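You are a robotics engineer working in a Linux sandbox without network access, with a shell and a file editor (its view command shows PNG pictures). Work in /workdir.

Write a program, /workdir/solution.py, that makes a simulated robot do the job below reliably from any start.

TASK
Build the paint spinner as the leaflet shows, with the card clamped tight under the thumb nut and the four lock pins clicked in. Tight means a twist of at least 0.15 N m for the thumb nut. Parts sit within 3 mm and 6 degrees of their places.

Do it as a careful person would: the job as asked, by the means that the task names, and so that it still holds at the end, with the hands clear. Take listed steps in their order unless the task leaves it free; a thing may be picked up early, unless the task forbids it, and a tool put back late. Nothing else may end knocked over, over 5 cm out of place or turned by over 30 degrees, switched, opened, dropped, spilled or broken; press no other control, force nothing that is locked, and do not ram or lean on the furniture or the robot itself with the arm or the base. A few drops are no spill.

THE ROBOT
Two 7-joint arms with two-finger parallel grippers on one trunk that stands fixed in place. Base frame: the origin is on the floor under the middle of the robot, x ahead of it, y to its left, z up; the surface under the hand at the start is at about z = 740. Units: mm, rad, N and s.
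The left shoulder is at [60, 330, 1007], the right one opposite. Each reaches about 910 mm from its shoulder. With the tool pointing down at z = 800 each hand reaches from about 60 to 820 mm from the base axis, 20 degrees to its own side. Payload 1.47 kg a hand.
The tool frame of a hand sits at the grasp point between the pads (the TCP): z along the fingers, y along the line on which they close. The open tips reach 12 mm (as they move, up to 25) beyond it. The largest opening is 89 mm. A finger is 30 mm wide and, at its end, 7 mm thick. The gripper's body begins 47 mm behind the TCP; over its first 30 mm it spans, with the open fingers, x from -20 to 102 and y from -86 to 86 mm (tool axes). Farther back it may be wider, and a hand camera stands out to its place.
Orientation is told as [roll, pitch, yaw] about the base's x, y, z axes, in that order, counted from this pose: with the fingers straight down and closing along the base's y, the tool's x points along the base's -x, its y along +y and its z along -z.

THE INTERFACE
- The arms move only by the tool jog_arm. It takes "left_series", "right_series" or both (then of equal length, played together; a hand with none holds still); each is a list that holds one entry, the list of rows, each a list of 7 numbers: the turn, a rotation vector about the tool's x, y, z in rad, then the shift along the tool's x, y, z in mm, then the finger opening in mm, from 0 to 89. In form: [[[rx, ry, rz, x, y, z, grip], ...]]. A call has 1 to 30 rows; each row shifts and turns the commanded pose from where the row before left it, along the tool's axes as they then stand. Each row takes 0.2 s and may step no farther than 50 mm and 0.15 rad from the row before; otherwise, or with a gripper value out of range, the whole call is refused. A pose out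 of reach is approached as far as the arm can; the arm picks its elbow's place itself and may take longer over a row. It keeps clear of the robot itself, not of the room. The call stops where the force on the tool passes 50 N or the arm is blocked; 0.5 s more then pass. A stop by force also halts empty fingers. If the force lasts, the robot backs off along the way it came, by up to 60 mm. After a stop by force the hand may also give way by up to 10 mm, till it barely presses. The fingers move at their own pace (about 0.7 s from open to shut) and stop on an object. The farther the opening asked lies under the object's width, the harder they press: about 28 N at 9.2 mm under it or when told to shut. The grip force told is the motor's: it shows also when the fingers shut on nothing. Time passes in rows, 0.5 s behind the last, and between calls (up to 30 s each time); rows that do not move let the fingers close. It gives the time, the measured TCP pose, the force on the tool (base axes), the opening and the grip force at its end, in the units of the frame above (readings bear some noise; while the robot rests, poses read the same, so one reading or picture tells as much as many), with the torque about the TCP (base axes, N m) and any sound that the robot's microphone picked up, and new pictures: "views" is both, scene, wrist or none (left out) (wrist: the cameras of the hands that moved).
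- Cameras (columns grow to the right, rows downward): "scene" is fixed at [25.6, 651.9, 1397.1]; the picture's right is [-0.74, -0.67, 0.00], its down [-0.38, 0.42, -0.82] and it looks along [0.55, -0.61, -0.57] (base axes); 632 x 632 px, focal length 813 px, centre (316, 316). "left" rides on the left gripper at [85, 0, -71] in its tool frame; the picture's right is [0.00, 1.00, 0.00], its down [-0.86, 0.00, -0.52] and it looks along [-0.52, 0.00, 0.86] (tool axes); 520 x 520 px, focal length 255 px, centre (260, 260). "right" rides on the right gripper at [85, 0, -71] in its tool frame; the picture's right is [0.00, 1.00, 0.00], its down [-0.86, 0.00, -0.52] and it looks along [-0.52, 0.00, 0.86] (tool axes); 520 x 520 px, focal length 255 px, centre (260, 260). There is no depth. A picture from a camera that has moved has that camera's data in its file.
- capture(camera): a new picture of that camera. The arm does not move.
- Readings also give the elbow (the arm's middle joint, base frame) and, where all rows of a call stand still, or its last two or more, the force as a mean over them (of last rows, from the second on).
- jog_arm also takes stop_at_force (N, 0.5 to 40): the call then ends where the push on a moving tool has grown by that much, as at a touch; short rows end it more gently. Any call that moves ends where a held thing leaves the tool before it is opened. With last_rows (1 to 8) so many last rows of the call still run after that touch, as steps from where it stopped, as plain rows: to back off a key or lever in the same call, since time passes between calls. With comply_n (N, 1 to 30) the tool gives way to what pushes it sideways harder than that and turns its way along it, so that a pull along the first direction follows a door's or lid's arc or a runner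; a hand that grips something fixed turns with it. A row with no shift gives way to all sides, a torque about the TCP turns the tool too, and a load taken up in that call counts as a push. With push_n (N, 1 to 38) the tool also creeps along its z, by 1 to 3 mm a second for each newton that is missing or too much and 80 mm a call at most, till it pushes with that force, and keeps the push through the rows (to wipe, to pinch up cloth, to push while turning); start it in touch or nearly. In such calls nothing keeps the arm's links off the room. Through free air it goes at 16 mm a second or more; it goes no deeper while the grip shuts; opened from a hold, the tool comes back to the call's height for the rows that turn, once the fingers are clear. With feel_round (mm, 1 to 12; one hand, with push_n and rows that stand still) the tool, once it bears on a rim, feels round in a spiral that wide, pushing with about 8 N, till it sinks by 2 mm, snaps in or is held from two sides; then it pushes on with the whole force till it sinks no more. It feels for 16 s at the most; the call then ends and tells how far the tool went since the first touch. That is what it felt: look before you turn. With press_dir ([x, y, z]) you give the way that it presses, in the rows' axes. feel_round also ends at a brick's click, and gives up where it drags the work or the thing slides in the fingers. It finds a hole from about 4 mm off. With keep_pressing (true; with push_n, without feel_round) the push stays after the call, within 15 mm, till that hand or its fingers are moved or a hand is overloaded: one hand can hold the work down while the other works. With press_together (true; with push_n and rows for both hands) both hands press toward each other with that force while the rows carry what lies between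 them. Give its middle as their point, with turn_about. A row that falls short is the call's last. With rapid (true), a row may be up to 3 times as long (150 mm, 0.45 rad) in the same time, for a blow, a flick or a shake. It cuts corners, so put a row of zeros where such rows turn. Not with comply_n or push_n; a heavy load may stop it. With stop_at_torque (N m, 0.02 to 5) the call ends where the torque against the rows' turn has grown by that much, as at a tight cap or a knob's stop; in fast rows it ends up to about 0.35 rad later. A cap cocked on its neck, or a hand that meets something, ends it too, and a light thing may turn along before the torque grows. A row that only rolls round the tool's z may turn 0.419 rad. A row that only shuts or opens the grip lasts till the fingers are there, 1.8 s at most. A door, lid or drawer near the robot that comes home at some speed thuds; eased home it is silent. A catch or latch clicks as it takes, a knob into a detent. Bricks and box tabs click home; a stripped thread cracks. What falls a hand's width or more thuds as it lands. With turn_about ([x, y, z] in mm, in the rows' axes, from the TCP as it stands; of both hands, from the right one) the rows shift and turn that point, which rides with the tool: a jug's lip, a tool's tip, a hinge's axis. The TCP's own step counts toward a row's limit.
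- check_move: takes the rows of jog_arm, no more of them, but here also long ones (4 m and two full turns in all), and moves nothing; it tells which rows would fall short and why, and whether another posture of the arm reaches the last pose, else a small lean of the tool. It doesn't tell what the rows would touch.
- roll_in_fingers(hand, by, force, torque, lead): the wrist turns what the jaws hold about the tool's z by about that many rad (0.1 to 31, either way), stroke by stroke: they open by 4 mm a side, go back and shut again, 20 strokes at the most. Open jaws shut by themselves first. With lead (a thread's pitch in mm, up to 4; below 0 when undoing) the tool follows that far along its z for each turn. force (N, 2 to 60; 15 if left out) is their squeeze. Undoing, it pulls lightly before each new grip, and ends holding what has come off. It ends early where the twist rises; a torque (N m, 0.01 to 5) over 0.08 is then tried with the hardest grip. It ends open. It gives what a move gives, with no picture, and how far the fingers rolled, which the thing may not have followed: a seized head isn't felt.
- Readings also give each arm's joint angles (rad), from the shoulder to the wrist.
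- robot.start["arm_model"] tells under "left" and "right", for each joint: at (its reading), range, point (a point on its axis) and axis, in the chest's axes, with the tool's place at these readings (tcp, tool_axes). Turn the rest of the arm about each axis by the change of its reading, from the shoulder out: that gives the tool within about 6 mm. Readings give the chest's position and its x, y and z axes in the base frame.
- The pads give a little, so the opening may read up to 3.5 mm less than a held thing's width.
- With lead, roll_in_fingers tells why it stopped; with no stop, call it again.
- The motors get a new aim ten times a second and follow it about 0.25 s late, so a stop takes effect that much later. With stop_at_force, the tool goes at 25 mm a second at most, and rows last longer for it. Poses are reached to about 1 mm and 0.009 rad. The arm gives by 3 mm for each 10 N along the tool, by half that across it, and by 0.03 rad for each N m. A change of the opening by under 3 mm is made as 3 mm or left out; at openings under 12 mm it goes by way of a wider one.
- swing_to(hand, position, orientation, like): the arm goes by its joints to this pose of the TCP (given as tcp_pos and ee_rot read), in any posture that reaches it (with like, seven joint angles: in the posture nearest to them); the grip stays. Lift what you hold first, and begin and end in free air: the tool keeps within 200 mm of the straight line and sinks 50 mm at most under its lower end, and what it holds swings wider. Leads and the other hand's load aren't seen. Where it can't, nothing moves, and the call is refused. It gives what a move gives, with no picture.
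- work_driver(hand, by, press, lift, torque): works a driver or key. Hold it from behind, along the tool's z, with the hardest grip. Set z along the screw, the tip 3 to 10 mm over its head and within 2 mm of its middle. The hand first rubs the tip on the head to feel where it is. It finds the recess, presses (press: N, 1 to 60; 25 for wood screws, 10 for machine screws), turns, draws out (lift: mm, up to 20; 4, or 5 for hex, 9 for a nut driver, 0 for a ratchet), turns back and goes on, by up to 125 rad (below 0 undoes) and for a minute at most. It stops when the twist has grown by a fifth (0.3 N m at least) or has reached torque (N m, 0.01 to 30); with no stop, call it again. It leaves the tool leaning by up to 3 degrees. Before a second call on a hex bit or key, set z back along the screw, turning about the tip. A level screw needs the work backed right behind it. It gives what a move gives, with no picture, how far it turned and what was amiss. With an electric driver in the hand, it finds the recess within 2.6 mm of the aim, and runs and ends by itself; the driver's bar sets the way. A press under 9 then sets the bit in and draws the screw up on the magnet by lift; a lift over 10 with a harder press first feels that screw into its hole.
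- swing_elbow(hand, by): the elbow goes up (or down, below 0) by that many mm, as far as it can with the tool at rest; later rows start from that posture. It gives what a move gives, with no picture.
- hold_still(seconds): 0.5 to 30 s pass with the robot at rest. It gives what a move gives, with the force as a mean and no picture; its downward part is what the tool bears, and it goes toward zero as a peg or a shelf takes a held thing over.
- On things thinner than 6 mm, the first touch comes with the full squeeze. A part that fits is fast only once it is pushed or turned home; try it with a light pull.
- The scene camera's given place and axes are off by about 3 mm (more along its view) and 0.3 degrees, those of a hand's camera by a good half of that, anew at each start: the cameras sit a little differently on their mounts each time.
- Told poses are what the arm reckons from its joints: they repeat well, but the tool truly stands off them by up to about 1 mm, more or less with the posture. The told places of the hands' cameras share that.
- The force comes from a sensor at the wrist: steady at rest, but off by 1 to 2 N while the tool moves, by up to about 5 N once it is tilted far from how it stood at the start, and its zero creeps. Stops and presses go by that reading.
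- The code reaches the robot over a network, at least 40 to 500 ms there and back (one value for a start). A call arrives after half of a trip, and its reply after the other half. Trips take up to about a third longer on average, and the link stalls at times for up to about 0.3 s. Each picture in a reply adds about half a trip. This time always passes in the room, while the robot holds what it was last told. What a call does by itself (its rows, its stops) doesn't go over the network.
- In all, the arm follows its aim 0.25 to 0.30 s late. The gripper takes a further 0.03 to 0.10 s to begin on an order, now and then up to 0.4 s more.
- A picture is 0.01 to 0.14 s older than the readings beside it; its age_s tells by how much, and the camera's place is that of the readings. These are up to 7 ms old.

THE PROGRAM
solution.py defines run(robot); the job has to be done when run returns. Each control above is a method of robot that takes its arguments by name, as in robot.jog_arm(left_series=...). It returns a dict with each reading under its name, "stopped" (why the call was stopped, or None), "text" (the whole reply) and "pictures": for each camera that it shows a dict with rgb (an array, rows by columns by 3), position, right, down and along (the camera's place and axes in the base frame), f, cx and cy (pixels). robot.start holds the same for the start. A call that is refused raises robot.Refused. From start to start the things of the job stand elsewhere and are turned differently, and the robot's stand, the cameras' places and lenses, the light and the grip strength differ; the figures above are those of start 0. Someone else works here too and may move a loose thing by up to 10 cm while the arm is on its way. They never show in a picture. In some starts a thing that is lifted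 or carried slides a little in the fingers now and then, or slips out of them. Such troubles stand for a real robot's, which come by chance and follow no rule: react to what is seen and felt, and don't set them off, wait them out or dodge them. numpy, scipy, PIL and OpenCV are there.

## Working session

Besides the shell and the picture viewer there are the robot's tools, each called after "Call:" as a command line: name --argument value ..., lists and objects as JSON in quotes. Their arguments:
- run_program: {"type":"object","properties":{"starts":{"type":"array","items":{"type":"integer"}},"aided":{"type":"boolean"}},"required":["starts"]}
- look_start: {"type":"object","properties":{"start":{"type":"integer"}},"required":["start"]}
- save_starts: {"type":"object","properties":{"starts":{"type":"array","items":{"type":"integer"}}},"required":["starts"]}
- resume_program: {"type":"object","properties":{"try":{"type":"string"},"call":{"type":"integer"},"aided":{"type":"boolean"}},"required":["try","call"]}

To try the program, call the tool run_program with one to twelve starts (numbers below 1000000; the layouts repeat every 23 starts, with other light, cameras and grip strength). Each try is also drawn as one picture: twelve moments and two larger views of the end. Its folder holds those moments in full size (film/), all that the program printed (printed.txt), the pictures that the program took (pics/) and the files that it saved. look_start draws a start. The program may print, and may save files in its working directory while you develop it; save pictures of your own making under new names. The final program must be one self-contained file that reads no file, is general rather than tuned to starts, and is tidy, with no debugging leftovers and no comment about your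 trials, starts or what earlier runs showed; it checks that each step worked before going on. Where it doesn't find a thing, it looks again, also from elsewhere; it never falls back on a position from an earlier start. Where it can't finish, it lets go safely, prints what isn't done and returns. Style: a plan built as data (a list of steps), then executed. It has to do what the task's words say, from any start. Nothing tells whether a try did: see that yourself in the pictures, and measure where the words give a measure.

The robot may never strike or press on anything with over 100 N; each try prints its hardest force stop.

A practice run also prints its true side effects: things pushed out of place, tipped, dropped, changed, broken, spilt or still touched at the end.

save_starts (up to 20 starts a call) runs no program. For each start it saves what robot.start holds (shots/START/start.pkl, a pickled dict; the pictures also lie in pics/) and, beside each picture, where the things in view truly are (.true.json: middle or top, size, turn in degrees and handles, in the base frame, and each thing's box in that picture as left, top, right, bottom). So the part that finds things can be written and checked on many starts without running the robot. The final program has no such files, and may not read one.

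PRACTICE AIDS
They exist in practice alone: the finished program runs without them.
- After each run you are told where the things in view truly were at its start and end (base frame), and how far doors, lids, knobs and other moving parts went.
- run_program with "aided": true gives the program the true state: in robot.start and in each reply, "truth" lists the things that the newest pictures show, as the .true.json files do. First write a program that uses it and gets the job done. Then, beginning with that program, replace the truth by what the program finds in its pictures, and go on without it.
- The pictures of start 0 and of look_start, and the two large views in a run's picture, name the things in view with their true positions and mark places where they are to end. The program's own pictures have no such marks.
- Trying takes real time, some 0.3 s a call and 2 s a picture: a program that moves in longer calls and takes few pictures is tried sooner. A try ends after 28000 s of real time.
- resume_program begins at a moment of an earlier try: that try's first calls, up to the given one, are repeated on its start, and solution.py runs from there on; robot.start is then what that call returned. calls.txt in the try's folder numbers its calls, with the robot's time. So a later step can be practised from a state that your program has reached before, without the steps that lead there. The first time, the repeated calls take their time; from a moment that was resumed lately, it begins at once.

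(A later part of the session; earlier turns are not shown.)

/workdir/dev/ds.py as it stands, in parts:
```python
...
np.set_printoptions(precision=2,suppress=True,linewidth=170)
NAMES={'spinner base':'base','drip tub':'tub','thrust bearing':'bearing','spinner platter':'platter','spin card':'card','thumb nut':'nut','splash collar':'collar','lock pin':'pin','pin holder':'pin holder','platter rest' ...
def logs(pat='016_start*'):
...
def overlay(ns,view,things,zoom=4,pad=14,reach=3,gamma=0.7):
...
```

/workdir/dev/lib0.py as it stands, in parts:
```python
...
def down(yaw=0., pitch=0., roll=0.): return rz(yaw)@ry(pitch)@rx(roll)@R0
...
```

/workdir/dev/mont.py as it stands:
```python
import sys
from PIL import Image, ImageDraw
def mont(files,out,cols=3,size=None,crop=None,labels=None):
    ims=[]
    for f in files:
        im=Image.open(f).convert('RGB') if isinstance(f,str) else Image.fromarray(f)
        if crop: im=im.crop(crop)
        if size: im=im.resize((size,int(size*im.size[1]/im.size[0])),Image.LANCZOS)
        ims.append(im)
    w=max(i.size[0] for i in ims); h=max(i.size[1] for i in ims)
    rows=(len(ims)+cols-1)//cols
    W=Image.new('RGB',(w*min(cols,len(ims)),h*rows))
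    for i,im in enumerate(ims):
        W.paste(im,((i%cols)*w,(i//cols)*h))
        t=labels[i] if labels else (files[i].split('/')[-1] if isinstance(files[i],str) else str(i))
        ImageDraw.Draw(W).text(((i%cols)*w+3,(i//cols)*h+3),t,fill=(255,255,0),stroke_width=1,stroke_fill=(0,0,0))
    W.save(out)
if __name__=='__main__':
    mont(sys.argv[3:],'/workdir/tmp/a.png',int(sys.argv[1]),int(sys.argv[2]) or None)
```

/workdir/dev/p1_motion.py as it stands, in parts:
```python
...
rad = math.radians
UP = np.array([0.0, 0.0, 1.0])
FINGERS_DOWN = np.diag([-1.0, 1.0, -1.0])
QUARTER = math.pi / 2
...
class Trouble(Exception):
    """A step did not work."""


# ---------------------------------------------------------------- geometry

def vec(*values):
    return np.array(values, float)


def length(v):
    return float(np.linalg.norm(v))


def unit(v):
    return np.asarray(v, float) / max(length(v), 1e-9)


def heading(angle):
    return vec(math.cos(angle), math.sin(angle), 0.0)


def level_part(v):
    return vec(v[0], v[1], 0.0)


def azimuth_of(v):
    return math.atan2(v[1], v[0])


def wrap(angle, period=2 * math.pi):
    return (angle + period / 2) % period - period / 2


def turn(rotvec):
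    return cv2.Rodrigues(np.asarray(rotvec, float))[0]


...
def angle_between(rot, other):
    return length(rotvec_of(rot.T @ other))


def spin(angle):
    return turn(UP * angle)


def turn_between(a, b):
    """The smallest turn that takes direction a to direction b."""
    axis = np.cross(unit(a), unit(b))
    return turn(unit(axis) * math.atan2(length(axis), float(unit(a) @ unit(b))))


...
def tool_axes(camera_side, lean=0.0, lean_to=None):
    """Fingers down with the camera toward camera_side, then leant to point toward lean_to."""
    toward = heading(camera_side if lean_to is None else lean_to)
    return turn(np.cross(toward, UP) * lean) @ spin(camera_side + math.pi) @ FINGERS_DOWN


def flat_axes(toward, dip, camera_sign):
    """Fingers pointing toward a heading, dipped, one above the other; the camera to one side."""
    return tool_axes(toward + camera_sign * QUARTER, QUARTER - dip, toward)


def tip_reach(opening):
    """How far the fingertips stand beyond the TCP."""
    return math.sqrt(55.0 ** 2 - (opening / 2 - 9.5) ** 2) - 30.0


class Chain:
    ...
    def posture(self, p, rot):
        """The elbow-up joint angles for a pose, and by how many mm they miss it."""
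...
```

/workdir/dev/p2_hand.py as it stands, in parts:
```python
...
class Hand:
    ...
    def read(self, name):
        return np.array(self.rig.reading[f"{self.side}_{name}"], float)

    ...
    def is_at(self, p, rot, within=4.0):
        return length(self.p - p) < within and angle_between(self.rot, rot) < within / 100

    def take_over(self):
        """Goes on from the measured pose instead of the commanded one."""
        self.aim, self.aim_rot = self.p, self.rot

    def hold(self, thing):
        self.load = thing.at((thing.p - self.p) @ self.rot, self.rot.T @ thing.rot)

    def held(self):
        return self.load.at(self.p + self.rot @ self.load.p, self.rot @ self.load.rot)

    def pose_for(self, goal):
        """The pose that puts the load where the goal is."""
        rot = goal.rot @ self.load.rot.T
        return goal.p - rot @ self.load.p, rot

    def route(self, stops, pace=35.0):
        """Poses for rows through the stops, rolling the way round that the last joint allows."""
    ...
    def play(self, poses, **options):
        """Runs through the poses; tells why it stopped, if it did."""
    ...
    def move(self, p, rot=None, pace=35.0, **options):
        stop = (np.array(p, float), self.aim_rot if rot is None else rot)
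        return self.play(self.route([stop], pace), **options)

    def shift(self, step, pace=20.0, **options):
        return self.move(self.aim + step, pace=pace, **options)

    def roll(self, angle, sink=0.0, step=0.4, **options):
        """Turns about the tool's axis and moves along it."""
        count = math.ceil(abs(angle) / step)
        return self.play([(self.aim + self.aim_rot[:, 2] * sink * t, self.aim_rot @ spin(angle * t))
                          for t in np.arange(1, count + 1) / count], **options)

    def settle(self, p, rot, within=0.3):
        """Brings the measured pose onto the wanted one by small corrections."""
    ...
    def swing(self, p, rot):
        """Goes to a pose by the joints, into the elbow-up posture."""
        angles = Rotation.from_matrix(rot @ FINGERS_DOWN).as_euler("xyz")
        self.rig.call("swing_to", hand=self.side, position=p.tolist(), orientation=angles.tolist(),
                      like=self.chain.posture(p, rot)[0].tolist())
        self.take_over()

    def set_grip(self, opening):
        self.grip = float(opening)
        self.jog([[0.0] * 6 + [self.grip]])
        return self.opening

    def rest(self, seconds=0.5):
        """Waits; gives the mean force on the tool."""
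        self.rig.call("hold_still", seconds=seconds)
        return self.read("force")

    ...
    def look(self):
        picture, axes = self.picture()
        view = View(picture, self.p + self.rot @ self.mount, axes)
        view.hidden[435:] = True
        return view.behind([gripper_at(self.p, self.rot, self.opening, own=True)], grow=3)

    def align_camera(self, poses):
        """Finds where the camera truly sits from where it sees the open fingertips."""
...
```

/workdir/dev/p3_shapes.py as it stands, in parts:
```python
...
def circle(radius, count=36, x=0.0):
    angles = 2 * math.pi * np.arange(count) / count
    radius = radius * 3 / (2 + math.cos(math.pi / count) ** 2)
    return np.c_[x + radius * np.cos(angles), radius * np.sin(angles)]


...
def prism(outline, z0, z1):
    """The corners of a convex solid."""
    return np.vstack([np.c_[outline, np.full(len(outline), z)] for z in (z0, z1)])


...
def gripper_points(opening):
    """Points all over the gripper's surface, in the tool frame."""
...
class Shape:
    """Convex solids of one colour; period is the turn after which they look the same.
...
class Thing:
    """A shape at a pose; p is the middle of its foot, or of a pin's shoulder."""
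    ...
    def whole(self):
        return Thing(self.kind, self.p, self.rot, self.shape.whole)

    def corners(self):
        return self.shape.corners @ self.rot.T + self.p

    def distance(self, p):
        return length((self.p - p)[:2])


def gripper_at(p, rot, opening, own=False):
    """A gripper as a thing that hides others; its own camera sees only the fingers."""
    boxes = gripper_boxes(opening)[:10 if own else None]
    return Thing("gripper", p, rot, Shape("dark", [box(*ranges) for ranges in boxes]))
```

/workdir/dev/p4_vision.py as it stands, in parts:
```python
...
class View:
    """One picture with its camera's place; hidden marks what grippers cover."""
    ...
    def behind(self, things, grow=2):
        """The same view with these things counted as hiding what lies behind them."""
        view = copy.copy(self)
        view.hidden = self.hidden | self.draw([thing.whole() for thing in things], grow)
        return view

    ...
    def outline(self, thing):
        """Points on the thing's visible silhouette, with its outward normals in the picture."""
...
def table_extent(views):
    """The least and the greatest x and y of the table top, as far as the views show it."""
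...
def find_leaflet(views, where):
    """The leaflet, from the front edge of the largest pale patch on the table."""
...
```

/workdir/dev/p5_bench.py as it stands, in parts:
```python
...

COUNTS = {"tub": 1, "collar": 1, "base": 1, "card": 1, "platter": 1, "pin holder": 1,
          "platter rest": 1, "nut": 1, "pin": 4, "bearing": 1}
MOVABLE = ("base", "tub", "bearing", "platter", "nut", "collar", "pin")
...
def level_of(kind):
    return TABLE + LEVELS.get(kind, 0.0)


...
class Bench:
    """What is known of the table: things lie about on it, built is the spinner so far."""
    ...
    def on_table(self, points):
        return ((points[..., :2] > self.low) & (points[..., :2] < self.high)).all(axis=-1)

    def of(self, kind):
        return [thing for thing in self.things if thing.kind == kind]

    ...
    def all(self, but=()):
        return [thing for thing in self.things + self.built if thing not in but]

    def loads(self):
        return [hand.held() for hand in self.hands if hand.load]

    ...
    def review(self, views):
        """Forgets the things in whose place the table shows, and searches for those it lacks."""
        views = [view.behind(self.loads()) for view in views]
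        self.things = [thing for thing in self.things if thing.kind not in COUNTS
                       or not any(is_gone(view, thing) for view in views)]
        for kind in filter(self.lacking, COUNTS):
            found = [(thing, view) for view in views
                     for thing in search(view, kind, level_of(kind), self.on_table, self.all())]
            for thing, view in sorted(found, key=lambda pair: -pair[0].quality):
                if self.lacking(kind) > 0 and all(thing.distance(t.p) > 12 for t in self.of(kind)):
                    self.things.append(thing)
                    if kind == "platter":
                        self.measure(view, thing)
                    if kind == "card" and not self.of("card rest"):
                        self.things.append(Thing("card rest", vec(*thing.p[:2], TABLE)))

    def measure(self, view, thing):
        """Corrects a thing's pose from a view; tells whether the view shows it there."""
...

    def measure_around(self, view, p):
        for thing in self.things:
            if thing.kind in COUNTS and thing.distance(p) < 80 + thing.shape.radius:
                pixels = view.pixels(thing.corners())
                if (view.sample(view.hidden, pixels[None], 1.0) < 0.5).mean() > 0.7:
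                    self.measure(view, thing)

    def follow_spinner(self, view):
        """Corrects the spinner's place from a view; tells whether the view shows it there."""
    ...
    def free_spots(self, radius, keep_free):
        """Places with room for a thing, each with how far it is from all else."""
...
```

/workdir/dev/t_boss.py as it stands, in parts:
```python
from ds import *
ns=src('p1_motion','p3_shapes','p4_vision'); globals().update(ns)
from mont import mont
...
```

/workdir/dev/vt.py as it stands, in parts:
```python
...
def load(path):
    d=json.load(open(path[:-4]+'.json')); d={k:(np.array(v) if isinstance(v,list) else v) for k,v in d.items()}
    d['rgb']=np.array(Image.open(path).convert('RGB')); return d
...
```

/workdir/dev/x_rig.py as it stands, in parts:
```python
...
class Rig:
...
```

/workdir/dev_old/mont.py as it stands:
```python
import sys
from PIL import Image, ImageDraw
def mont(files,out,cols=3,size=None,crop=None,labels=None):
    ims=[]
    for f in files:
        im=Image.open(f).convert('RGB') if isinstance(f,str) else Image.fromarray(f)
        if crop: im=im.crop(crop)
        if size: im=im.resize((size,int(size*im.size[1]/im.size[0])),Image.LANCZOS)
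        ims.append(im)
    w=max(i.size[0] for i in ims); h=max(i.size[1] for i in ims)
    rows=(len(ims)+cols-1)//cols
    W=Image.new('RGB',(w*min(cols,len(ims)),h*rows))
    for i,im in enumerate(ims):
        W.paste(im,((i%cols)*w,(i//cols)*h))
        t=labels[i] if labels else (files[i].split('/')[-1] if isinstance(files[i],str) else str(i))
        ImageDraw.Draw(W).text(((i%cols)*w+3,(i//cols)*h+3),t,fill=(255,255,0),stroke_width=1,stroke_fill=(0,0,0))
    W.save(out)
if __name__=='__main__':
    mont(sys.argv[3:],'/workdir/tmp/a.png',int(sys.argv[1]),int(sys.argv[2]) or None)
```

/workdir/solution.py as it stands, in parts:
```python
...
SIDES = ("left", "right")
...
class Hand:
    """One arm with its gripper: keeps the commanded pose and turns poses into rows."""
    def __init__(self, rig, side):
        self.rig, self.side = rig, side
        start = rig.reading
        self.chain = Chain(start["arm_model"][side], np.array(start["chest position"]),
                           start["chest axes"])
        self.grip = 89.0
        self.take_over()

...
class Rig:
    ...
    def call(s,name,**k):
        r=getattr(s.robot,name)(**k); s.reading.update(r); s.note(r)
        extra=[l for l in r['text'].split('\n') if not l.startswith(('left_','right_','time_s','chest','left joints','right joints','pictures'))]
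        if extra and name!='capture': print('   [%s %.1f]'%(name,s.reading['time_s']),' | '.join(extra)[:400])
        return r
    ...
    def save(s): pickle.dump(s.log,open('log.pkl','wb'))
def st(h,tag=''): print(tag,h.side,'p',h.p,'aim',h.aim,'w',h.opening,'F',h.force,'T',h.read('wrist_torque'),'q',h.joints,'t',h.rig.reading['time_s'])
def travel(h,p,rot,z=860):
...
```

```bash
cd /workdir; cat > dev/p6_handling.py <<'E'


# ---------------------------------------------------------------- choosing where a hand works

# opening and width of the grip, height of the fingertips on the part, its height on the
# spinner, and how far above that it first meets the part below
Part = namedtuple("Part", "opening width tips seat entry")
PARTS = {
    "base": Part(50, 36.0, 25.0, 0.0, 0.0),
    "tub": Part(22, 4.6, 13.0, 22.0, 12.0),
    "bearing": Part(34, 23.6, 2.0, 34.0, 22.0),
    "platter": Part(24, 11.6, 19.0, 44.0, 12.0),
    "card": Part(20, 0.0, 0.0, 60.8, 17.0),
    "nut": Part(43, 31.8, 3.0, 73.0, 5.0),
    "collar": Part(22, 4.6, 21.0, 47.0, 5.5),
    "pin": Part(18, 4.8, -4.6, 56.5, PIN_SHANK),
}
FULL_STRETCH = 0.972
CRAMPED = {16: 0.0, 10: 3.0, 6: 10.0, 3: 30.0}
COMPASS = np.arange(24) * rad(15)


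class Stance:
    """A pose in which a hand might work; it gets there from p + way_in."""

    def __init__(self, hand, p, rot, opening, cost=0.0, way_in=None, width=0.0, goal=None):
        self.hand, self.p, self.rot, self.opening = hand, p, rot, opening
        self.cost, self.width, self.goal = cost, width, goal
        self.way_in = 30 * UP if way_in is None else way_in

    def points(self):
        points = gripper_points(round(self.opening)) @ self.rot.T + self.p
        return np.vstack([points, points + self.way_in]) if self.way_in[2] < 20 else points

    def effort(self):
        """Grows with the arm's stretch and twist; None if the pose is out of reach."""
        hand = self.hand
        stretch = max(hand.chain.stretch(p, self.rot) for p in (self.p, self.p + self.way_in))
        if stretch > FULL_STRETCH:
            return None
        ahead = unit(level_part(self.p - hand.chain.shoulder))
        return (self.cost + 250 * max(0.0, stretch - 0.9) - 2.5 * self.rot[:, 0] @ ahead -
                0.02 * hand.outward * self.p[1] - 10 * hand.is_at(self.p + self.way_in, self.rot, 12))

    def suits_joints(self):
        joints, miss = self.hand.chain.posture(self.p, self.rot)
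        return miss < 2 and abs(joints[6]) < 2.97


def choose(stances, relief, penalty=lambda stance: 0.0):
    """The best stance that is in reach and touches nothing, if there is one."""
    rated = []
    for stance in stances:
        effort = stance.effort()
        room = effort is not None and relief.room(stance.points())
        if room:
            rated.append((effort + CRAMPED[room] + penalty(stance), stance))
    rated.sort(key=lambda pair: pair[0])
    return next((stance for _, stance in rated if stance.suits_joints()), None)


def pinch(hand, thing, point, camera_side, lean, part, cost=0.0):
    """A grasp from above on a point of a thing, leaning about the line on which the jaws close."""
    rot = tool_axes(camera_side, lean)
    corner = point + part.tips * UP - heading(camera_side) * (
        min(15.0, 3.5 / math.tan(lean) - 3.5) if lean else 15.0)
    p = corner - rot @ vec(-15, 0, tip_reach(np.clip(19, part.width, part.opening)))
    rot = thing.rot @ rot
    way_in = -rot[:, 2] * (thing.shape.whole.top - part.tips + 20) / math.cos(lean)
    return Stance(hand, thing.p + thing.rot @ p, rot, part.opening, cost + 35 * lean, way_in, part.width)


def shank_grasps(hands, pin):
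    """The grasp that leaves a lying pin's head free for the other hand."""
    return [pinch(hand, pin, vec(16.5, 0, 0), math.pi, 0.0, PARTS["pin"]) for hand in hands]


def grasps(hands, thing):
    """All the ways to take a thing from above."""
    part = PARTS[thing.kind]
    if thing.kind in ("tub", "collar"):
        holds = [(64.5 * heading(a + off), a + off + side * QUARTER, part, 10 * abs(off))
                 for a in COMPASS[::6] for off in (0, -0.3, 0.3) for side in (1, -1)]
    elif thing.kind == "pin":
        across, along = part._replace(opening=23, width=13), part._replace(opening=31, width=21)
        holds = ([(vec(-5.5, 0, 0), side, across, 0) for side in (0, math.pi)] +
                 [(vec(-0.6, 0, 0), side, along, 10) for side in (QUARTER, -QUARTER)])
    else:
        holds = [(np.zeros(3), side, part, 0) for side in COMPASS[::6 if thing.kind == "base" else 1]]
    return [pinch(hand, thing, point, side, rad(lean), grip, cost)
            for hand in hands for point, side, grip, cost in holds for lean in (0, 14, 28, 42)]


def placings(hand, kind, p, yaw=0.0, cost=0.0, step=rad(30), lift=30.0):
    """The stances that put a hand's load level at p, in each turn that looks the same."""
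    goals = [Thing(kind, p, spin(yaw + a)) for a in np.arange(0, 6.28, step)]
    return [Stance(hand, *hand.pose_for(goal), hand.load_width + 10, cost, lift * UP, goal=goal)
            for goal in goals]


def distance_to(thing, p):
    """How far a point on the table is from a thing's outline."""
    hull = cv2.convexHull(thing.whole().corners()[:, :2].astype(np.float32))
    return -cv2.pointPolygonTest(hull, (float(p[0]), float(p[1])), True)


# ---------------------------------------------------------------- handling things

# x, y to the hand's own side, z and lean in degrees of the poses that overlook the table
OUTLOOKS = ((470, 260, 1020, 12), (660, 220, 1020, 28))
CLOSER_OUTLOOKS = ((440, 380, 930, 10), (620, 380, 930, 20), (700, 200, 950, 35),
                   (560, 90, 930, 10), (420, 130, 930, 0))
ROUTES = ((30, False), (55, False), (80, False), (110, False), (80, True), (110, True),
          (150, False), (150, True), (210, True))
FEELING_ROUND = ((0, 0), (1, 0), (-1, 0), (0, 1), (0, -1), (2, 0), (-2, 0),
                 (1, 1), (-1, -1), (1, -1), (-1, 1), (3, 0), (-3, 0))


def outlook(hand, x, y, z, lean):
    return vec(x, y * hand.outward, z), tool_axes(0.0, rad(lean))


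class Worker:
    """Finds, takes, carries and puts down things."""

    def __init__(self, robot):
        self.rig = Rig(robot)
        self.hands = self.rig.hands
        self.bench = Bench(self.hands)
        self.keep_free = []
        self.in_the_works = []

    def travel(self, hand, p, rot):
        """Takes a hand up, over everything on the table, and down to a pose."""
        relief = self.bench.relief()
        body = gripper_points(round(max(hand.opening, hand.grip)))
        if hand.load:
            body = np.vstack([body, hand.load.whole().corners()])
        for height, round_about in ROUTES:
            start, end = (vec(*at[:2], max(at[2], TABLE + height - (body @ axes[2]).min()))
                          for at, axes in ((hand.aim, hand.aim_rot), (p, rot)))
            detour = [(vec(min(at[0], 580), *at[1:]), axes)
                      for at, axes in ((start, hand.aim_rot), (end, rot)) if round_about]
            poses = hand.route([(start, hand.aim_rot)] * 3 + detour + [(end, rot)])
            across = [(at, axes) for at, axes in poses if at[2] > min(start[2], end[2]) - 0.1
                      and (at[2] > start[2] - 0.1 or length((at - start)[:2]) > 0.1)]
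            if all(relief.room(body @ axes.T + at - 12 * UP) >= 10 for at, axes in across):
                break
        else:
            raise Trouble(f"the {hand.side} hand has no free way")
        if hand.play(poses):
            raise Trouble(f"the {hand.side} hand met something on its way")
        if angle_between(hand.rot, rot) > 0.15:
            hand.swing(end + 40 * UP, rot)
        if not hand.is_at(p, rot, within=1.5) and hand.move(p, rot, pace=25.0):
            raise Trouble(f"the {hand.side} hand met something on its way")

    def park(self, hand):
        pose = outlook(hand, 500, 420, 960, 0)
        if not hand.is_at(*pose, within=20):
            self.travel(hand, *pose)
            if abs(hand.joints[2]) > 1.1 or abs(hand.joints[4]) > 1.5:
                hand.swing(*pose)

    def overlook(self, hand, outlooks):
        views = []
        for place in outlooks:
            self.travel(hand, *outlook(hand, *place))
            views.append(hand.look())
        return views

    def find(self, kind):
        """A loose thing of a kind; looks again, from more and more places, if none is known."""
        for outlooks in (OUTLOOKS, CLOSER_OUTLOOKS):
            for hand in self.hands:
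                if not self.bench.of(kind):
                    self.park(hand.other)
                    self.bench.review(self.overlook(hand, outlooks))
            if not self.bench.of(kind) and self.bench.of("platter") and kind in ("bearing", "pin"):
                self.set_aside(self.bench.of("platter")[0])
        if not self.bench.of(kind):
            raise Trouble(f"the {kind} is not to be seen")
        return self.bench.of(kind)[0]

    def sight(self, hand, thing):
        """Measures a thing and its neighbours from close by; looks round if it has gone."""
        view = hand.look()
        if self.bench.measure(view, thing):
            self.bench.measure_around(view, thing)
            return
        self.bench.things.remove(thing)
        self.travel(hand, vec(min(thing.p[0] - 20, 660), thing.p[1], TABLE + 210), tool_axes(0.0, rad(20)))
        self.bench.review([hand.look()])
        raise Moved(f"the {thing.kind} is not where it was")

    def make_way(self, stances, but=()):
        """The best of the stances, after setting aside what has to go for it."""
        stance = choose(stances, self.bench.relief(self.bench.all(but)))
        if stance:
            return stance
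        loose = [thing for thing in self.bench.things
                 if thing.kind in MOVABLE and thing not in (*but, *self.in_the_works)]
        reliefs = {thing: self.bench.relief([thing]) for thing in loose}

        def blockers(stance):
            points = stance.points()
            return [thing for thing in loose if reliefs[thing].room(points) < 6]

        stance = choose(stances, self.bench.relief(self.bench.all([*but, *loose])),
                        lambda stance: 40 * len(blockers(stance)))
        if not stance:
            raise Trouble("no hand can get at it")
        points = stance.points()
        lane = Thing("lane", np.zeros(3), shape=Shape("dark", [points[points[:, 2] < TABLE + 70]]))
        for thing in blockers(stance):
            self.set_aside(thing, keep_free=[lane])
        return stance

    def take(self, thing, ways=grasps, hands=None):
        """Picks a thing up; gives the hand that holds it."""
        self.in_the_works.append(thing)
        hand = None
        for _ in range(6):
            stance = self.make_way(ways(hands or self.hands, thing), but=[thing])
            above = stance.p + stance.way_in
            if stance.hand is hand and hand.is_at(above, stance.rot, within=8):
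                break
            hand = stance.hand
            self.park(hand.other)
            hand.grip = stance.opening
            self.travel(hand, above, stance.rot)
            self.sight(hand, thing)
        else:
            raise Trouble(f"the {thing.kind} looks different each time")
        self.in_the_works.remove(thing)
        hand.grip = stance.opening
        hand.settle(above, stance.rot, within=0.6)
        if hand.move(stance.p, pace=5.0, stop_at_force=5.0):
            hand.move(above, pace=15.0)
            raise Trouble(f"the fingers met something at the {thing.kind}")
        hand.settle(stance.p, stance.rot)
        if abs(hand.set_grip(0) - stance.width) > 2.5:
            hand.set_grip(stance.opening)
            hand.move(above, pace=15.0)
            raise Trouble(f"the fingers missed the {thing.kind}")
        hand.hold(thing)
        hand.load_width = hand.opening
        self.bench.things.remove(thing)
        hand.shift(22 * UP, pace=8.0)
        self.feel_load(hand)
        return hand

    @staticmethod
    def feel_load(hand):
        if hand.opening < hand.load_width - 3.0:
            kind, hand.load = hand.load.kind, None
            raise Trouble(f"the {kind} slipped out of the fingers")

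    def check_load(self, hand, view):
        """Corrects how the load sits in the fingers from a view."""
        self.feel_load(hand)
        freedom = (3, 0.6, 1.5, 0.02, 0.05, 0.02)
        seen = fit([view], hand.held(), freedom, (10, 6, 3, 2, 2), hand.rot)
        if seen.quality > 0.35:
            hand.hold(seen)
        return seen.quality > 0.35

    @staticmethod
    def let_go(hand, way_out=None):
        """Opens the fingers and draws them back; gives the thing as it was left."""
        thing = hand.held()
        hand.set_grip(max(hand.opening + 10, 13))
        hand.load = None
        hand.shift(-40 * hand.rot[:, 2] if way_out is None else way_out, pace=10.0)
        return thing

    def set_down(self, hand, stances):
        """Puts the load on the table in the best of the stances."""
        stance = choose(stances, self.bench.relief())
        if not stance:
            raise Trouble(f"there is no room for the {hand.load.kind}")
        self.travel(hand, stance.p + stance.way_in, stance.rot)
        view = hand.look()
        self.check_load(hand, view)
        self.bench.review([view])
        if not self.bench.relief().room(stance.goal.whole().corners() + 2 * UP):
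            raise Moved(f"something lies where the {hand.load.kind} was to go")
        p, rot = hand.pose_for(stance.goal)
        hand.settle(p + 8 * UP, rot, within=0.6)
        hand.shift(-16 * UP, pace=1.5, stop_at_force=3.0)
        self.feel_load(hand)
        return stance.goal.at(vec(*self.let_go(hand).p[:2], stance.goal.p[2]))

    def put_aside(self, hand, keep_free=(), for_hand=None):
        """Puts the load on a free place that a hand reaches with ease."""
        thing, spots = hand.held(), []
        for xy, room in self.bench.free_spots(thing.shape.whole.radius, [*self.keep_free, *keep_free]):
            p = vec(*xy, level_of(thing.kind))
            stretch = min(h.chain.stretch(p + 70 * UP, FINGERS_DOWN)
                          for h in ([for_hand] if for_hand else self.hands))
            if 0.45 < stretch < 0.93 and hand.chain.stretch(p + 50 * UP, hand.rot) < 1.05:
                spots.append((max(0.0, 65 - room) + 0.06 * thing.distance(p), p))
        spots.sort(key=lambda spot: spot[0])
        stances = [stance for cost, p in spots[:60]
                   for stance in placings(hand, thing.kind, p, cost=cost, step=rad(45))]
        self.bench.things.append(self.set_down(hand, stances))

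    def set_aside(self, thing, keep_free=(), for_hand=None):
        self.put_aside(self.take(thing), [thing.at(thing.p), *keep_free], for_hand)

    def lower_in(self, hand, goal, entry, force=3.0):
        """Lowers the load to its goal, feeling round for the way in; gives the height it stops at."""
        p, rot = hand.pose_for(goal)
        ahead = unit(level_part(rot[:, 0]))
        for along, across in FEELING_ROUND:
            hand.settle(p + along * ahead + across * np.cross(UP, ahead) + (entry + 3) * UP, rot)
            hand.shift(-(entry + 6) * UP, pace=1.5, stop_at_force=force)
            self.feel_load(hand)
            if hand.p[2] - p[2] < entry - 2.2:
                return hand.p[2] - p[2]
            hand.shift(3 * UP)
        raise Trouble(f"the {goal.kind} does not go in")
E
cat > dev/p7_build.py <<'E'


# ---------------------------------------------------------------- building the spinner

SITE_RADIUS = 105.0
THREAD_LEAD, NUT_DOWN = 1.5, 62.2
STROKE = 5.4
TIGHT = 0.27
HAND_OVER = vec(490, 0, 915)
LUGS = {"far left": rad(45), "far right": rad(-45), "near left": rad(135), "near right": rad(-135)}


def card_grasps(hands, card):
    """Flat grasps with one finger under the card's edge where it stands out from its rest."""
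    part, dip, stances = PARTS["card"], rad(34), []
    for hand, toward, sign in itertools.product(hands, COMPASS, (1, -1)):
        rot, way = flat_axes(toward, dip, sign), heading(toward)
        edge = card.p - 51.5 * way - UP
        p = (edge + rot[:, 2] * (15.5 - tip_reach(part.opening)) +
             (math.sin(dip) * way + math.cos(dip) * UP) * part.opening / 2)
        stances.append(Stance(hand, p, rot, part.opening, 15 * hand.outward * way[1], -22 * way))
    return stances


def brake_stances(hands, card):
    """Flat poses in which a shut fingertip bears on the card near its edge."""
    dip, stances = rad(16), []
    for hand, toward, sign in itertools.product(hands, COMPASS, (1, -1)):
        rot, way = flat_axes(toward, dip, sign), heading(toward)
        p = (card.p + 1.2 * UP - 44.5 * way - rot[:, 2] * tip_reach(0) +
             (math.sin(dip) * way + math.cos(dip) * UP) * 6.5)
        if hand.outward * way[1] < -0.5:
            stances.append(Stance(hand, p, rot, 0, 15 * hand.outward * way[1], 12 * UP - 30 * way))
    return stances


class Builder(Worker):
    """The steps of the job."""

    def __init__(self, robot):
        super().__init__(robot)
        self.site = None

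    def seat_of(self, kind, turned=0.0):
        """A part where it belongs on the spinner."""
        tub = self.bench.part("tub") or self.bench.part("base")
        middle = tub if kind == "collar" else self.bench.part("base")
        return Thing(kind, vec(*middle.p[:2], TABLE + PARTS[kind].seat), spin(tub.yaw + turned))

    def watch_spinner(self, hand):
        """Looks at the spinner, and at the load if there is one."""
        view = hand.look()
        if hand.load:
            self.check_load(hand, view)
        if not self.bench.follow_spinner(view):
            raise Trouble("the spinner is not to be seen")
        return view

    def confirm(self, view, goal):
        """Checks that a view shows a part at its goal, and counts it to the spinner."""
        seen = fit([view], goal, (3, 3, 2, 0.03, 0.03, 0.05), (8, 5, 3, 2, 2))
        if seen.quality < 0.35:
            raise Trouble(f"the {goal.kind} is not to be seen on the spinner")
        if length(seen.p - goal.p) > 2.8 or angle_between(seen.rot, goal.rot) > rad(4):
            self.bench.things.append(seen)
            raise Trouble(f"the {goal.kind} does not sit right")
        level = fit([view], goal.at(vec(*seen.p[:2], goal.p[2])), reaches=(3, 2, 2))
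        self.bench.built.append(level)

    # ---- getting ready

    def survey(self):
        for hand in self.hands:
            hand.move(*outlook(hand, *OUTLOOKS[0]))
        views = []
        for hand in self.hands:
            hand.align_camera([outlook(hand, 640, y, 1020, 28) for y in (340, 260)])
            for place in OUTLOOKS[::-1]:
                hand.move(*outlook(hand, *place))
                views.append(hand.look())
        self.bench.low, self.bench.high = table_extent(views)
        leaflet = find_leaflet(views, self.bench.on_table)
        if leaflet is None:
            raise Trouble("the leaflet is not to be seen")
        self.bench.things = [leaflet]
        self.bench.review(views)
        for kind in ("pin holder", "card", "base"):
            self.find(kind)

    def choose_site(self):
        """Picks a place for the spinner that both hands reach and that needs little clearing."""
        sites = []
        for x, y in itertools.product(range(440, 700, 10), range(-100, 101, 10)):
            p = vec(x, y, TABLE)
            stretch = max(hand.chain.stretch(p + vec(60, 60 * hand.outward, 100), FINGERS_DOWN)
                          for hand in self.hands)
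            gaps = [(thing.kind, distance_to(thing, p)) for thing in self.bench.things]
            if stretch > FULL_STRETCH or not self.bench.on_table(p - 70) or any(
                    gap < (100 if kind in ("card", "leaflet") else 65)
                    for kind, gap in gaps if kind not in MOVABLE):
                continue
            crowd = sum(gap < SITE_RADIUS for kind, gap in gaps if kind in MOVABLE and kind != "base")
            sites.append((20 * crowd + 0.1 * abs(y) + 250 * max(0.0, stretch - 0.9), p))
        if not sites:
            raise Trouble("there is no room to build")
        self.site = min(sites, key=lambda site: site[0])[1]

    def clear_site(self, but=()):
        base = self.bench.part("base")
        site = base.p if base else self.site
        self.keep_free = [Thing("site", site, shape=Shape("dark", [prism(circle(125), 0, 90)]))]
        for thing in sorted(self.bench.things, key=lambda thing: -thing.shape.whole.top):
            if (thing.kind in MOVABLE and thing.kind not in but and thing in self.bench.things
                    and distance_to(thing, site) < SITE_RADIUS - (12 if base else 0)):
                self.set_aside(thing)

    # ---- the parts, bottom up

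    def place_base(self):
        self.clear_site(but=["base"])
        hand = self.take(self.find("base"))
        base = self.set_down(hand, placings(hand, "base", self.site, step=QUARTER))
        self.bench.things.append(base)
        self.sight(hand, base)
        if base.distance(self.site) > 8:
            raise Trouble("the base is not on its place")
        self.bench.things.remove(base)
        self.bench.built.append(base)

    def seat(self, kind):
        """Puts a part that is held from above on the spinner."""
        if kind == "tub":
            self.clear_site(but=["tub"])
        part, hand = PARTS[kind], self.take(self.find(kind))
        goal = self.seat_of(kind)
        stance = choose(placings(hand, kind, goal.p, goal.yaw, step=goal.shape.period or rad(15), lift=60),
                        self.bench.relief(self.bench.things))
        if not stance:
            raise Trouble(f"the {hand.side} hand can't bring the {kind} to the spinner")
        turned = stance.goal.yaw - goal.yaw
        aside = 1.7 * level_part(stance.goal.p - stance.p) if goal.shape.period else np.zeros(3)
        self.travel(hand, stance.p + aside + (part.entry + 45) * UP, stance.rot)
        self.watch_spinner(hand)
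        p, rot = hand.pose_for(self.seat_of(kind, turned))
        self.travel(hand, p + (part.entry + 45) * UP, rot)
        hand.move(p + (part.entry + 8) * UP, pace=15.0)
        self.check_load(hand, hand.look())
        height = self.lower_in(hand, self.seat_of(kind, turned), part.entry)
        self.let_go(hand, 45 * UP)
        view = self.watch_spinner(hand)
        if kind == "bearing":
            if abs(height) > 4:
                raise Trouble("the bearing did not go down the spindle")
            self.bench.built.append(self.seat_of(kind))
        else:
            self.confirm(view, self.seat_of(kind, turned))

    def take_card(self, hand, stance_at_spinner):
        card = self.find("card")
        self.park(hand.other)
        hand.grip = 0.0
        self.travel(hand, card.p + vec(-85, 0, 75), tool_axes(0.0, rad(25)))
        self.sight(hand, card)
        stance = self.make_way(card_grasps([hand], card), but=[card, *self.bench.of("card rest")])
        hand.grip = stance.opening
        self.travel(hand, stance.p + stance.way_in + 12 * UP, stance.rot)
        hand.move(stance.p + stance.way_in, pace=4.0, stop_at_force=4.0)
        hand.settle(stance.p + stance.way_in, stance.rot)
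        if card.distance(fit([hand.look()], card, reaches=(12, 6, 3, 2)).p) > 5:
            raise Moved("the card is not where it was")
        hand.move(stance.p, pace=3.0, stop_at_force=3.0)
        hand.set_grip(0)
        start, rot = hand.aim, hand.aim_rot
        level = unit(np.cross(rot[:, 2], UP))
        hand.play([(start + 28 * t * UP, turn(level * rad(16) * t) @ rot) for t in np.linspace(0.1, 1, 10)])
        hand.move(hand.aim + 40 * UP, turn(level * rad(8)) @ hand.aim_rot)
        hand.load, hand.load_width = card_in_fingers(rot), 0.0
        self.bench.things.remove(card)

    def place_card(self):
        """One hand threads the card on the stud while the other's camera guides it."""
        hand = next((hand for hand in self.hands if hand.load), None)
        if hand is None:
            card = self.find("card")
            hand = self.make_way(card_grasps(self.hands, card), but=[card, *self.bench.of("card rest")]).hand
            self.take_card(hand, None)
        viewer, goal = hand.other, self.seat_of("card")
        stances = []
        for toward, sign in itertools.product(COMPASS, (1, -1)):
            rot = flat_axes(toward, rad(10), sign)
            if rot[2] @ hand.load.rot[:, 2] > 0 and hand.outward * math.sin(toward) < -0.5:
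                stances.append(Stance(hand, goal.p - rot @ hand.load.p, rot, 13,
                                      15 * hand.outward * math.sin(toward), 40 * UP))
        stance = self.make_way(stances, but=self.bench.built)
        way = unit(level_part(stance.rot[:, 2]))
        rot = tool_axes(azimuth_of(-way), rad(25))
        viewer.grip = 0.0
        self.travel(viewer, vec(*goal.p[:2], TABLE + 240) + 45 * way - rot @ viewer.mount, rot)
        self.travel(hand, stance.p - 110 * way + 45 * UP, stance.rot)
        view = self.watch_spinner(viewer)
        platter = fit([view.behind([hand.held()])], self.bench.part("platter"))
        goal.p[:2] = platter.p[:2]
        hand.move(goal.p - stance.rot @ hand.load.p + 45 * UP)
        for _ in range(2):
            hand.settle(goal.p - stance.rot @ hand.load.p + 26 * UP, stance.rot)
            view = viewer.look().behind([gripper_at(hand.p, hand.rot, 0)], grow=5)
            seen = fit([view], hand.held(), (6, 6, 3, 0.05, 0.05, 0.05), (16, 8, 4, 2, 2))
            if seen.quality < 0.4:
                hand.load = None
                raise Trouble("the card is not in the fingers")
            hand.hold(seen)
        self.lower_in(hand, goal.at(goal.p + 6 * UP, stance.rot @ hand.load.rot), 13.0, force=2.0)
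        self.let_go(hand, -30 * way)
        hand.shift(-20 * way + 40 * UP)
        self.confirm(viewer.look(), goal)

    def tighten_nut(self):
        """One hand keeps the platter from spinning while the other screws the nut down."""
        nut = self.bench.part("nut")
        brake = self.make_way(brake_stances(self.hands, self.bench.part("card")), but=self.bench.built)
        holder, turner = brake.hand, brake.hand.other
        self.park(holder)
        turner.grip = 40.0
        self.travel(turner, nut.p + 60 * UP, tool_axes(0.0))
        nut.p = fit([self.watch_spinner(turner)], nut).p
        brake = choose(brake_stances([holder], self.bench.part("card")), self.bench.relief(self.bench.things))
        holder.grip = 0.0
        self.travel(holder, brake.p + brake.way_in, brake.rot)
        holder.move(brake.p + 5 * UP, pace=6.0, stop_at_force=4.0)
        sense = np.sign(turner.chain.axes[6] @ turner.chain.tool[:, 2])
        turner.roll(-sense * turner.joints[6] - STROKE / 2)
        home = turner.aim_rot
        for _ in range(14):
            turner.settle(nut.p + (3 + tip_reach(32)) * UP, home, within=0.5)
            if abs(turner.set_grip(0) - PARTS["nut"].width) > 2.5:
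                raise Trouble("the fingers missed the nut")
            holder.shift(-10 * UP, pace=1.0, stop_at_force=2.0)
            holder.shift(-2 * UP)
            sink = min(THREAD_LEAD * STROKE / (2 * math.pi), nut.p[2] - TABLE - NUT_DOWN)
            before = turner.joints[6]
            stopped = turner.roll(STROKE, sink, stop_at_torque=0.08)
            turned = abs(turner.joints[6] - before)
            nut.p[2] -= sink * turned / STROKE
            holder.move(brake.p + 5 * UP)
            turner.set_grip(40)
            turner.roll(-turned)
            if stopped:
                break
        self.pull_tight(turner, holder, brake, nut)
        holder.shift(brake.way_in)
        turner.shift(45 * UP)
        seen = fit([turner.look()], nut, (2, 2, 8, 0, 0, 0), (12, 6, 3, 2))
        self.park(holder)

    def pull_tight(self, turner, holder, brake, nut):
        pass

    def hole(self, lug):
        collar = self.bench.part("collar")
        azimuth = LUGS[lug] + wrap(collar.yaw, QUARTER)
        return vec(*collar.p[:2], TABLE + PARTS["pin"].seat) + HOLE_RADIUS * heading(azimuth), azimuth

    def fetch_pin(self, givers):
        """Takes a pin by its shank with one of the hands, bringing one into their reach if need be."""
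        self.find("pin")
        for ways, hands in ((shank_grasps, givers), (grasps, self.hands)):
            stances = {stance: pin for pin in self.bench.of("pin") for stance in ways(hands, pin)}
            stance = choose(stances, self.bench.relief([t for t in self.bench.all() if t.kind != "pin"]))
            if stance and ways is shank_grasps:
                return self.take(stances[stance], shank_grasps, [stance.hand])
            if stance:
                self.set_aside(stances[stance], for_hand=givers[0])
                return self.take(self.bench.of("pin")[-1], shank_grasps, givers[:1])
        raise Trouble("no hand can get at a pin")

    def pass_pin(self, giver):
        """Hands a pin over, so that the other hand holds it by its head, shank ahead."""
        taker = giver.other
        rot = tool_axes(-giver.outward * QUARTER, rad(45))
        self.travel(giver, HAND_OVER - rot @ giver.load.p, rot)
        self.check_load(giver, giver.look())
        pin = giver.held()

        def pose(back=0.0, aside=0.0):
            rot = tool_axes(0.0, rad(45), giver.outward * QUARTER)
            rot = turn_between(rot[:, 2], pin.rot[:, 0]) @ rot
            return pin.p + rot @ vec(5 - aside, 0, -2.3 - tip_reach(13) - back), rot

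        taker.grip = 26.0
        self.travel(taker, *pose(35, 70))
        views = [taker.look()]
        taker.move(*pose(25))
        views.append(taker.look())
        pin = fit(views, pin, (4, 4, 4, 0.03, 0.03, 0.03), (12, 6, 3, 2, 2))
        if pin.quality < 0.35:
            raise Trouble("the pin is not to be seen in the other hand")
        taker.move(*pose(12), pace=8.0)
        if taker.move(*pose(), pace=3.0, stop_at_force=4.0):
            raise Trouble("the fingers met something at the pin")
        taker.settle(*pose())
        taker.hold(pin)
        if abs(taker.set_grip(0) - 13) > 2.5:
            taker.load = None
            taker.set_grip(26)
            taker.move(*pose(35))
            raise Trouble("the fingers missed the pin's head")
        taker.load_width = taker.opening
        self.let_go(giver)
        self.park(giver)
        return taker

    def stand_pin(self, lug):
        """Stands a pin in a lug's hole."""
        hole, azimuth = self.hole(lug)
        rot = tool_axes(azimuth)
        takers = [hand for hand in sorted(self.hands, key=lambda hand: -hand.outward * math.sin(azimuth))
                  if choose([Stance(hand, hole + rot @ vec(5, 0, -27), rot, 22)],
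                            self.bench.relief(self.bench.things))]
        if not takers:
            raise Trouble(f"no hand reaches the {lug} lug")
        hand = self.pass_pin(self.fetch_pin([taker.other for taker in takers]))

        def goal():
            hole, azimuth = self.hole(lug)
            axes = tool_axes(azimuth) @ hand.load.rot
            return Thing("pin", hole, turn_between(axes[:, 0], -UP) @ axes)

        for height in (55, 20):
            p, rot = hand.pose_for(goal())
            if height > 30:
                self.travel(hand, p + height * UP, rot)
            else:
                hand.move(p + height * UP, rot, pace=12.0)
            self.watch_spinner(hand)
        height = self.lower_in(hand, goal(), PIN_SHANK)
        pin = self.let_go(hand, 45 * UP)
        self.bench.built.append(pin)

    def recover(self):
        """Leaves both hands empty and clear after a step went wrong."""
        self.in_the_works = []
        for hand in self.hands:
            hand.take_over()
        for hand in self.hands:
            if hand.load and hand.load.kind != "card":
                self.park(hand.other)
                self.put_aside(hand)

    def withdraw(self):
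        for hand in self.hands:
            self.park(hand)


def card_in_fingers(rot):
    """The card in the tool frame after a flat grasp with these tool axes."""
    up = vec(0, np.sign(rot[2, 1]), 0)
    return Thing("card", vec(0, 0, 60) - 0.6 * up, turn_between(UP, up))


# ---------------------------------------------------------------- the plan

Step = namedtuple("Step", "name action arguments")
PLAN = [
    Step("look over the table", Builder.survey, ()),
    Step("choose a place to build", Builder.choose_site, ()),
    Step("stand the base there", Builder.place_base, ()),
    Step("put the drip tub on the boss", Builder.seat, ("tub",)),
    Step("put the bearing on the spindle", Builder.seat, ("bearing",)),
    Step("put the platter on the bearing", Builder.seat, ("platter",)),
    Step("put the card on the stud", Builder.place_card, ()),
    Step("put the thumb nut on the stud", Builder.seat, ("nut",)),
    Step("tighten the thumb nut", Builder.tighten_nut, ()),
    Step("put the splash collar on the tub", Builder.seat, ("collar",)),
    *(Step(f"stand a pin in the {lug} lug", Builder.stand_pin, (lug,)) for lug in LUGS),
    Step("take the hands away", Builder.withdraw, ()),
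]
ATTEMPTS = 5


def carry_out(builder, step):
    """Does a step, trying again after troubles; tells whether it worked."""
    for _ in range(ATTEMPTS):
        try:
            builder.recover()
            step.action(builder, *step.arguments)
            return True
        except Trouble as trouble:
            print(f"{step.name}: {trouble}")
    return False


def run(robot):
    builder = Builder(robot)
    for index, step in enumerate(PLAN):
        if not carry_out(builder, step):
            print("Not done:", "; ".join(step.name for step in PLAN[index:]))
            return
    print("The paint spinner is built.")
E
python3 - <<'E'
p='/workdir/dev/p1_motion.py'; s=open(p).read()
s=s.replace('''    """A step did not work."""
''','''    """A step did not work."""


class Moved(Trouble):
    """A thing is no longer where it was seen."""
''')
open(p,'w').write(s)
p='/workdir/dev/p5_bench.py'; s=open(p).read()
s=s.replace('''    def measure_around(self, view, p):
        for thing in self.things:
            if thing.kind in COUNTS and thing.distance(p) < 80 + thing.shape.radius:''','''    def measure_around(self, view, middle):
        for thing in self.all(but=[middle, *self.built]):
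            if thing.kind in COUNTS and thing.distance(middle.p) < 80 + thing.shape.radius:''')
open(p,'w').write(s)
E
ls runs/017_start2 runs/017_start2/pics | head -30; cat runs/017_start2/calls.txt | head -12; cat runs/014_start0/calls.txt | sed -n '305,316p'
```

```text
runs/017_start2:
calls.txt
film
film.png
log.pkl
pics
printed.txt
solution.py

runs/017_start2/pics:
000_left.json
000_left.png
000_right.json
000_right.png
000_scene.json
000_scene.png
004_left.json
004_left.png
008_right.json
008_right.png
013_left.json
013_left.png
017_left.json
017_left.png
021_left.json
021_left.png
025_left.json
025_left.png
029_left.json
029_left.png
1 6.1 s jog_arm
2 7.4 s hold_still
3 7.8 s capture
4 14.1 s jog_arm
5 15.3 s hold_still
6 15.6 s capture
7 21.1 s jog_arm
8 22.3 s jog_arm
9 24.1 s hold_still
10 24.4 s capture
11 27.3 s jog_arm
12 29.1 s hold_still
305 416.2 s jog_arm
306 417.0 s jog_arm
307 417.0 s capture
308 418.3 s jog_arm
309 419.5 s jog_arm
310 419.5 s capture
311 420.6 s jog_arm
312 423.6 s jog_arm
313 425.2 s jog_arm
314 428.2 s jog_arm
315 428.3 s capture
316 428.4 s capture
```

```bash
cd /workdir; cat > dev/harness.py <<'E'


# ================= DEV HARNESS =================
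import pickle, base64, zlib, traceback, time as _time
np.set_printoptions(precision=2, suppress=True, linewidth=200)
_T=open('trace.txt','w'); _LOG=[]; _N=[0]; _TRUTH={}; _B=[None]; _STATES={}
_NAMES={'spinner base':'base','drip tub':'tub','thrust bearing':'bearing','spinner platter':'platter','spin card':'card','thumb nut':'nut','splash collar':'collar','lock pin':'pin'}
def tr(*a): print(*a,file=_T); _T.flush()
def _pk(t): return None if t is None else (t.kind,t.p.copy(),t.rot.copy(),t.quality)
def _un(d):
    if d is None: return None
    t=Thing(d[0],d[1],d[2]); t.quality=d[3]; return t
_call=Rig.call
def _call2(s,name,**k):
    r=_call(s,name,**k); _N[0]+=1
    new={}
    for t in r.get('truth') or []: new.setdefault(_NAMES.get(t['name'],t['name']),[]).append(t)
    _TRUTH.update(new)
    extra=[l for l in r['text'].split('\n') if l and not l.startswith(('left_','right_','time_s','chest','left joints','right joints','pictures'))]
    if name not in('capture','hold_still'):
        for h in s.hands:
            if h.side+'_series' in k or k.get('hand')==h.side:
                fr=[f.name for f in traceback.extract_stack()[:-1] if f.name not in('jog','_call2','play','<module>','run','carry_out','_carry')][-3:]
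                tr('   %d %.0fs %s %s p%s w%.1f F%s T%s'%(_N[0],s.reading['time_s'],h.side[0],'>'.join(fr),h.p,h.opening,h.read('force'),h.read('wrist_torque')),' | '.join(extra)[:150])
    return r
Rig.call=_call2
_look=Hand.look
def _look2(h):
    v=_look(h); v.tag=len(_LOG)
    _LOG.append(dict(call=_N[0],side=h.side,eye=v.eye,axes=v.axes,f=v.f,centre=v.centre,hand=(h.p,h.rot,h.opening),fits=[],truth=h.rig.reading.get('truth'),by=[f.name for f in traceback.extract_stack()[:-1]][-2:]))
    tr('  look #%d call %d %s q%s'%(v.tag,_N[0],h.side,h.joints))
    return v
Hand.look=_look2
def _err(t):
    c=_TRUTH.get(t.kind)
    if not c: return ''
    c=min(c,key=lambda c:length(t.p[:2]-c['centre'][:2]))
    m=t.p-0.65*t.rot[:,0] if t.kind=='pin' else t.p+t.rot[:,2]*t.shape.whole.top/2
    return ' err %s tilt%s'%(np.round(m-c['centre'],1),c['tilt'])+(' dyaw %.1f'%math.degrees(wrap(t.yaw-rad(c['yaw']),t.shape.period)) if t.shape.period else '')
_fit=fit
def fit(views,guess,*a,**k):
    t=_fit(views,guess,*a,**k); by=[f.name for f in traceback.extract_stack()[:-1] if f.name!='<listcomp>'][-2:]
    if by[-1] not in('search','find_leaflet') and t.kind in SHAPES:
        for v in views:
            if hasattr(v,'tag'): _LOG[v.tag]['fits'].append((_pk(t),_pk(guess),zlib.compress(np.packbits(v.hidden).tobytes()),by[-1]))
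        if by[0]!='measure_around': tr('     fit %s %s p%s moved %s turned %.1f tilt %.1f q%.2f%s'%(by[-1],t.kind,t.p,t.p-guess.p,math.degrees(angle_between(t.rot,guess.rot)),math.degrees(t.tilt),t.quality,_err(t)))
    return t
def _state(b):
    return dict(call=_N[0],things=[_pk(t) for t in b.bench.things],built=[_pk(t) for t in b.bench.built],low=b.bench.low,high=b.bench.high,site=b.site,
        hands=[dict(mount=h.mount,grip=h.grip,load=_pk(h.load),load_width=h.load_width,aim=h.aim,aim_rot=h.aim_rot) for h in b.hands],start=b._start)
_carry_out=carry_out
def carry_out(b,step):
    i=PLAN.index(step)
    if i<FIRST: return True
    if i>LAST: return True
    _STATES[i]=_state(b); t0=_time.time()
    tr('== STEP %d %s (call %d)'%(i,step.name,_N[0]))
    ok=_carry_out(b,step)
    tr('== end %d ok=%s call %d t=%.0f real %.0f'%(i,ok,_N[0],b.rig.reading['time_s'],_time.time()-t0))
    _STATES[i+1]=_state(b)
    if i==0:
        for t in b.bench.things: tr('   thing',t.kind,t.p,'yaw %.0f q%.2f'%(math.degrees(t.yaw),t.quality),_err(t))
    if i==1: tr('   site',b.site)
    return ok
_print=print
def print(*a,**k):
    if 'file' not in k: _print('[%d]'%_N[0],*a); _print('!!',*a,file=_T)
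    else: _print(*a,**k)
_Builder_init=Builder.__init__
def _init(b,robot):
    S=pickle.loads(zlib.decompress(base64.b64decode(STATE))) if STATE else None
    if S:
        class R:
            def __getattr__(s,n): return getattr(robot,n)
        r=R(); r.start={**S['start'],**robot.start,'pictures':S['start']['pictures']}; _Builder_init(b,r); b._start=S['start']; _N[0]=S['call']
        b.bench.things=[_un(t) for t in S['things']]; b.bench.built=[_un(t) for t in S['built']]; b.bench.low,b.bench.high,b.site=S['low'],S['high'],S['site']
        for h,d in zip(b.hands,S['hands']): h.__dict__.update(d); h.load=_un(d['load'])
        if b.site is not None: b.keep_free=[Thing("site",b.site,shape=Shape("dark",[prism(circle(125),0,90)]))]
    else:
        _Builder_init(b,robot); s=robot.start
        b._start={**{k:s[k] for k in('arm_model','chest position','chest axes')},'pictures':{h:{'position':list(s['pictures'][h]['position'])} for h in SIDES}}
    _B[0]=b
Builder.__init__=_init
_run=run
def run(robot):
    try:
        _run(robot)
        if 'experiment' in globals(): experiment(_B[0])
    except Exception: _print(traceback.format_exc()[-900:]); tr(traceback.format_exc())
    finally:
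        pickle.dump(dict(log=_LOG,states=_STATES),open('log.pkl','wb'))
        _print('calls',_N[0],'time',_B[0].rig.reading['time_s'])
E
cat > dev/mk.py <<'E'
#!/usr/bin/env python3
"""mk.py [--final] [--last N] [--resume RUN STEP] [--exp file]"""
import sys,pickle,base64,zlib,glob,ast
a=sys.argv[1:]; D='/workdir/dev/'
src=''.join(open(f).read() for f in sorted(glob.glob(D+'p[0-9]_*.py')))
if '--final' not in a:
    first,last,state=0,99,''
    if '--last' in a: last=int(a[a.index('--last')+1])
    if '--resume' in a:
        i=a.index('--resume'); first=int(a[i+2]); S=pickle.load(open(f'/workdir/runs/{a[i+1]}/log.pkl','rb'))['states'][first]
        state=base64.b64encode(zlib.compress(pickle.dumps(S))).decode(); print('resume',a[i+1],'call',S['call'])
    src+=f'\nFIRST,LAST,STATE={first},{last},{state!r}\n'+open(D+'harness.py').read()
    if '--exp' in a: src+=open(D+a[a.index('--exp')+1]).read()
ast.parse(src); open('/workdir/solution.py','w').write(src); print(len(src.split('\n')),'lines')
E
cat > dev/ov.py <<'E'
#!/usr/bin/env python3
"""ov.py RUN cols size look[:fit|:full] ...  -> tmp/a.png"""
import sys,zlib,glob; sys.path.insert(0,'/workdir/dev')
from ds import *
from mont import mont
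from PIL import Image
ns=src('p1_motion','p3_shapes','p4_vision'); globals().update(ns)
def load(run): return pickle.load(open(f'/workdir/runs/{run}/log.pkl','rb'))['log']
def picfile(run,e):
    fs=sorted(glob.glob(f'/workdir/runs/{run}/pics/*_{e["side"]}.png'),key=lambda f:int(f.split('/')[-1].split('_')[0]))
    L=[l for l in load(run) if l['side']==e['side']]
    k=[l['call'] for l in L].index(e['call'])
    return fs[len(fs)-len(L)+k]
def getview(run,e,hid=None):
    rgb=np.array(Image.open(picfile(run,e)).convert('RGB'))
    v=View(dict(rgb=rgb,f=e['f'],cx=e['centre'][0]+.5,cy=e['centre'][1]+.5),e['eye'],e['axes'])
    if hid is not None: v.hidden=np.unpackbits(np.frombuffer(zlib.decompress(hid),np.uint8))[:520*520].reshape(520,520)>0
    else: v.hidden[435:]=True; v=v.behind([gripper_at(*e['hand'],True)],3)
    return v
def un(d): t=Thing(d[0],d[1],d[2]); t.quality=d[3]; return t
if __name__=='__main__':
    run=sys.argv[1]; cols,size=int(sys.argv[2]),int(sys.argv[3]); ims=[];lab=[]
    for a in sys.argv[4:]:
        if '/' in a: run,a=a.split('/')
        L=load(run); k,_,f=a.partition(':'); e=L[int(k)]
        if f=='full' or not e['fits']:
            ims.append(cv2.resize(getview(run,e).rgb.astype(np.uint8),(size,size),interpolation=cv2.INTER_AREA)); lab.append(a); continue
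        for t,g,hid,by in ([e['fits'][int(f)]] if f else e['fits']):
            ims.append(overlay(ns,getview(run,e,hid),[un(t)],size,pad=25)); lab.append(f'{k} {by} {t[0]} {t[3]:.2f}')
    mont(ims,'/workdir/tmp/a.png',cols,labels=lab)
E
chmod +x dev/mk.py dev/ov.py; dev/mk.py --last 5
```

```text
1763 lines
```

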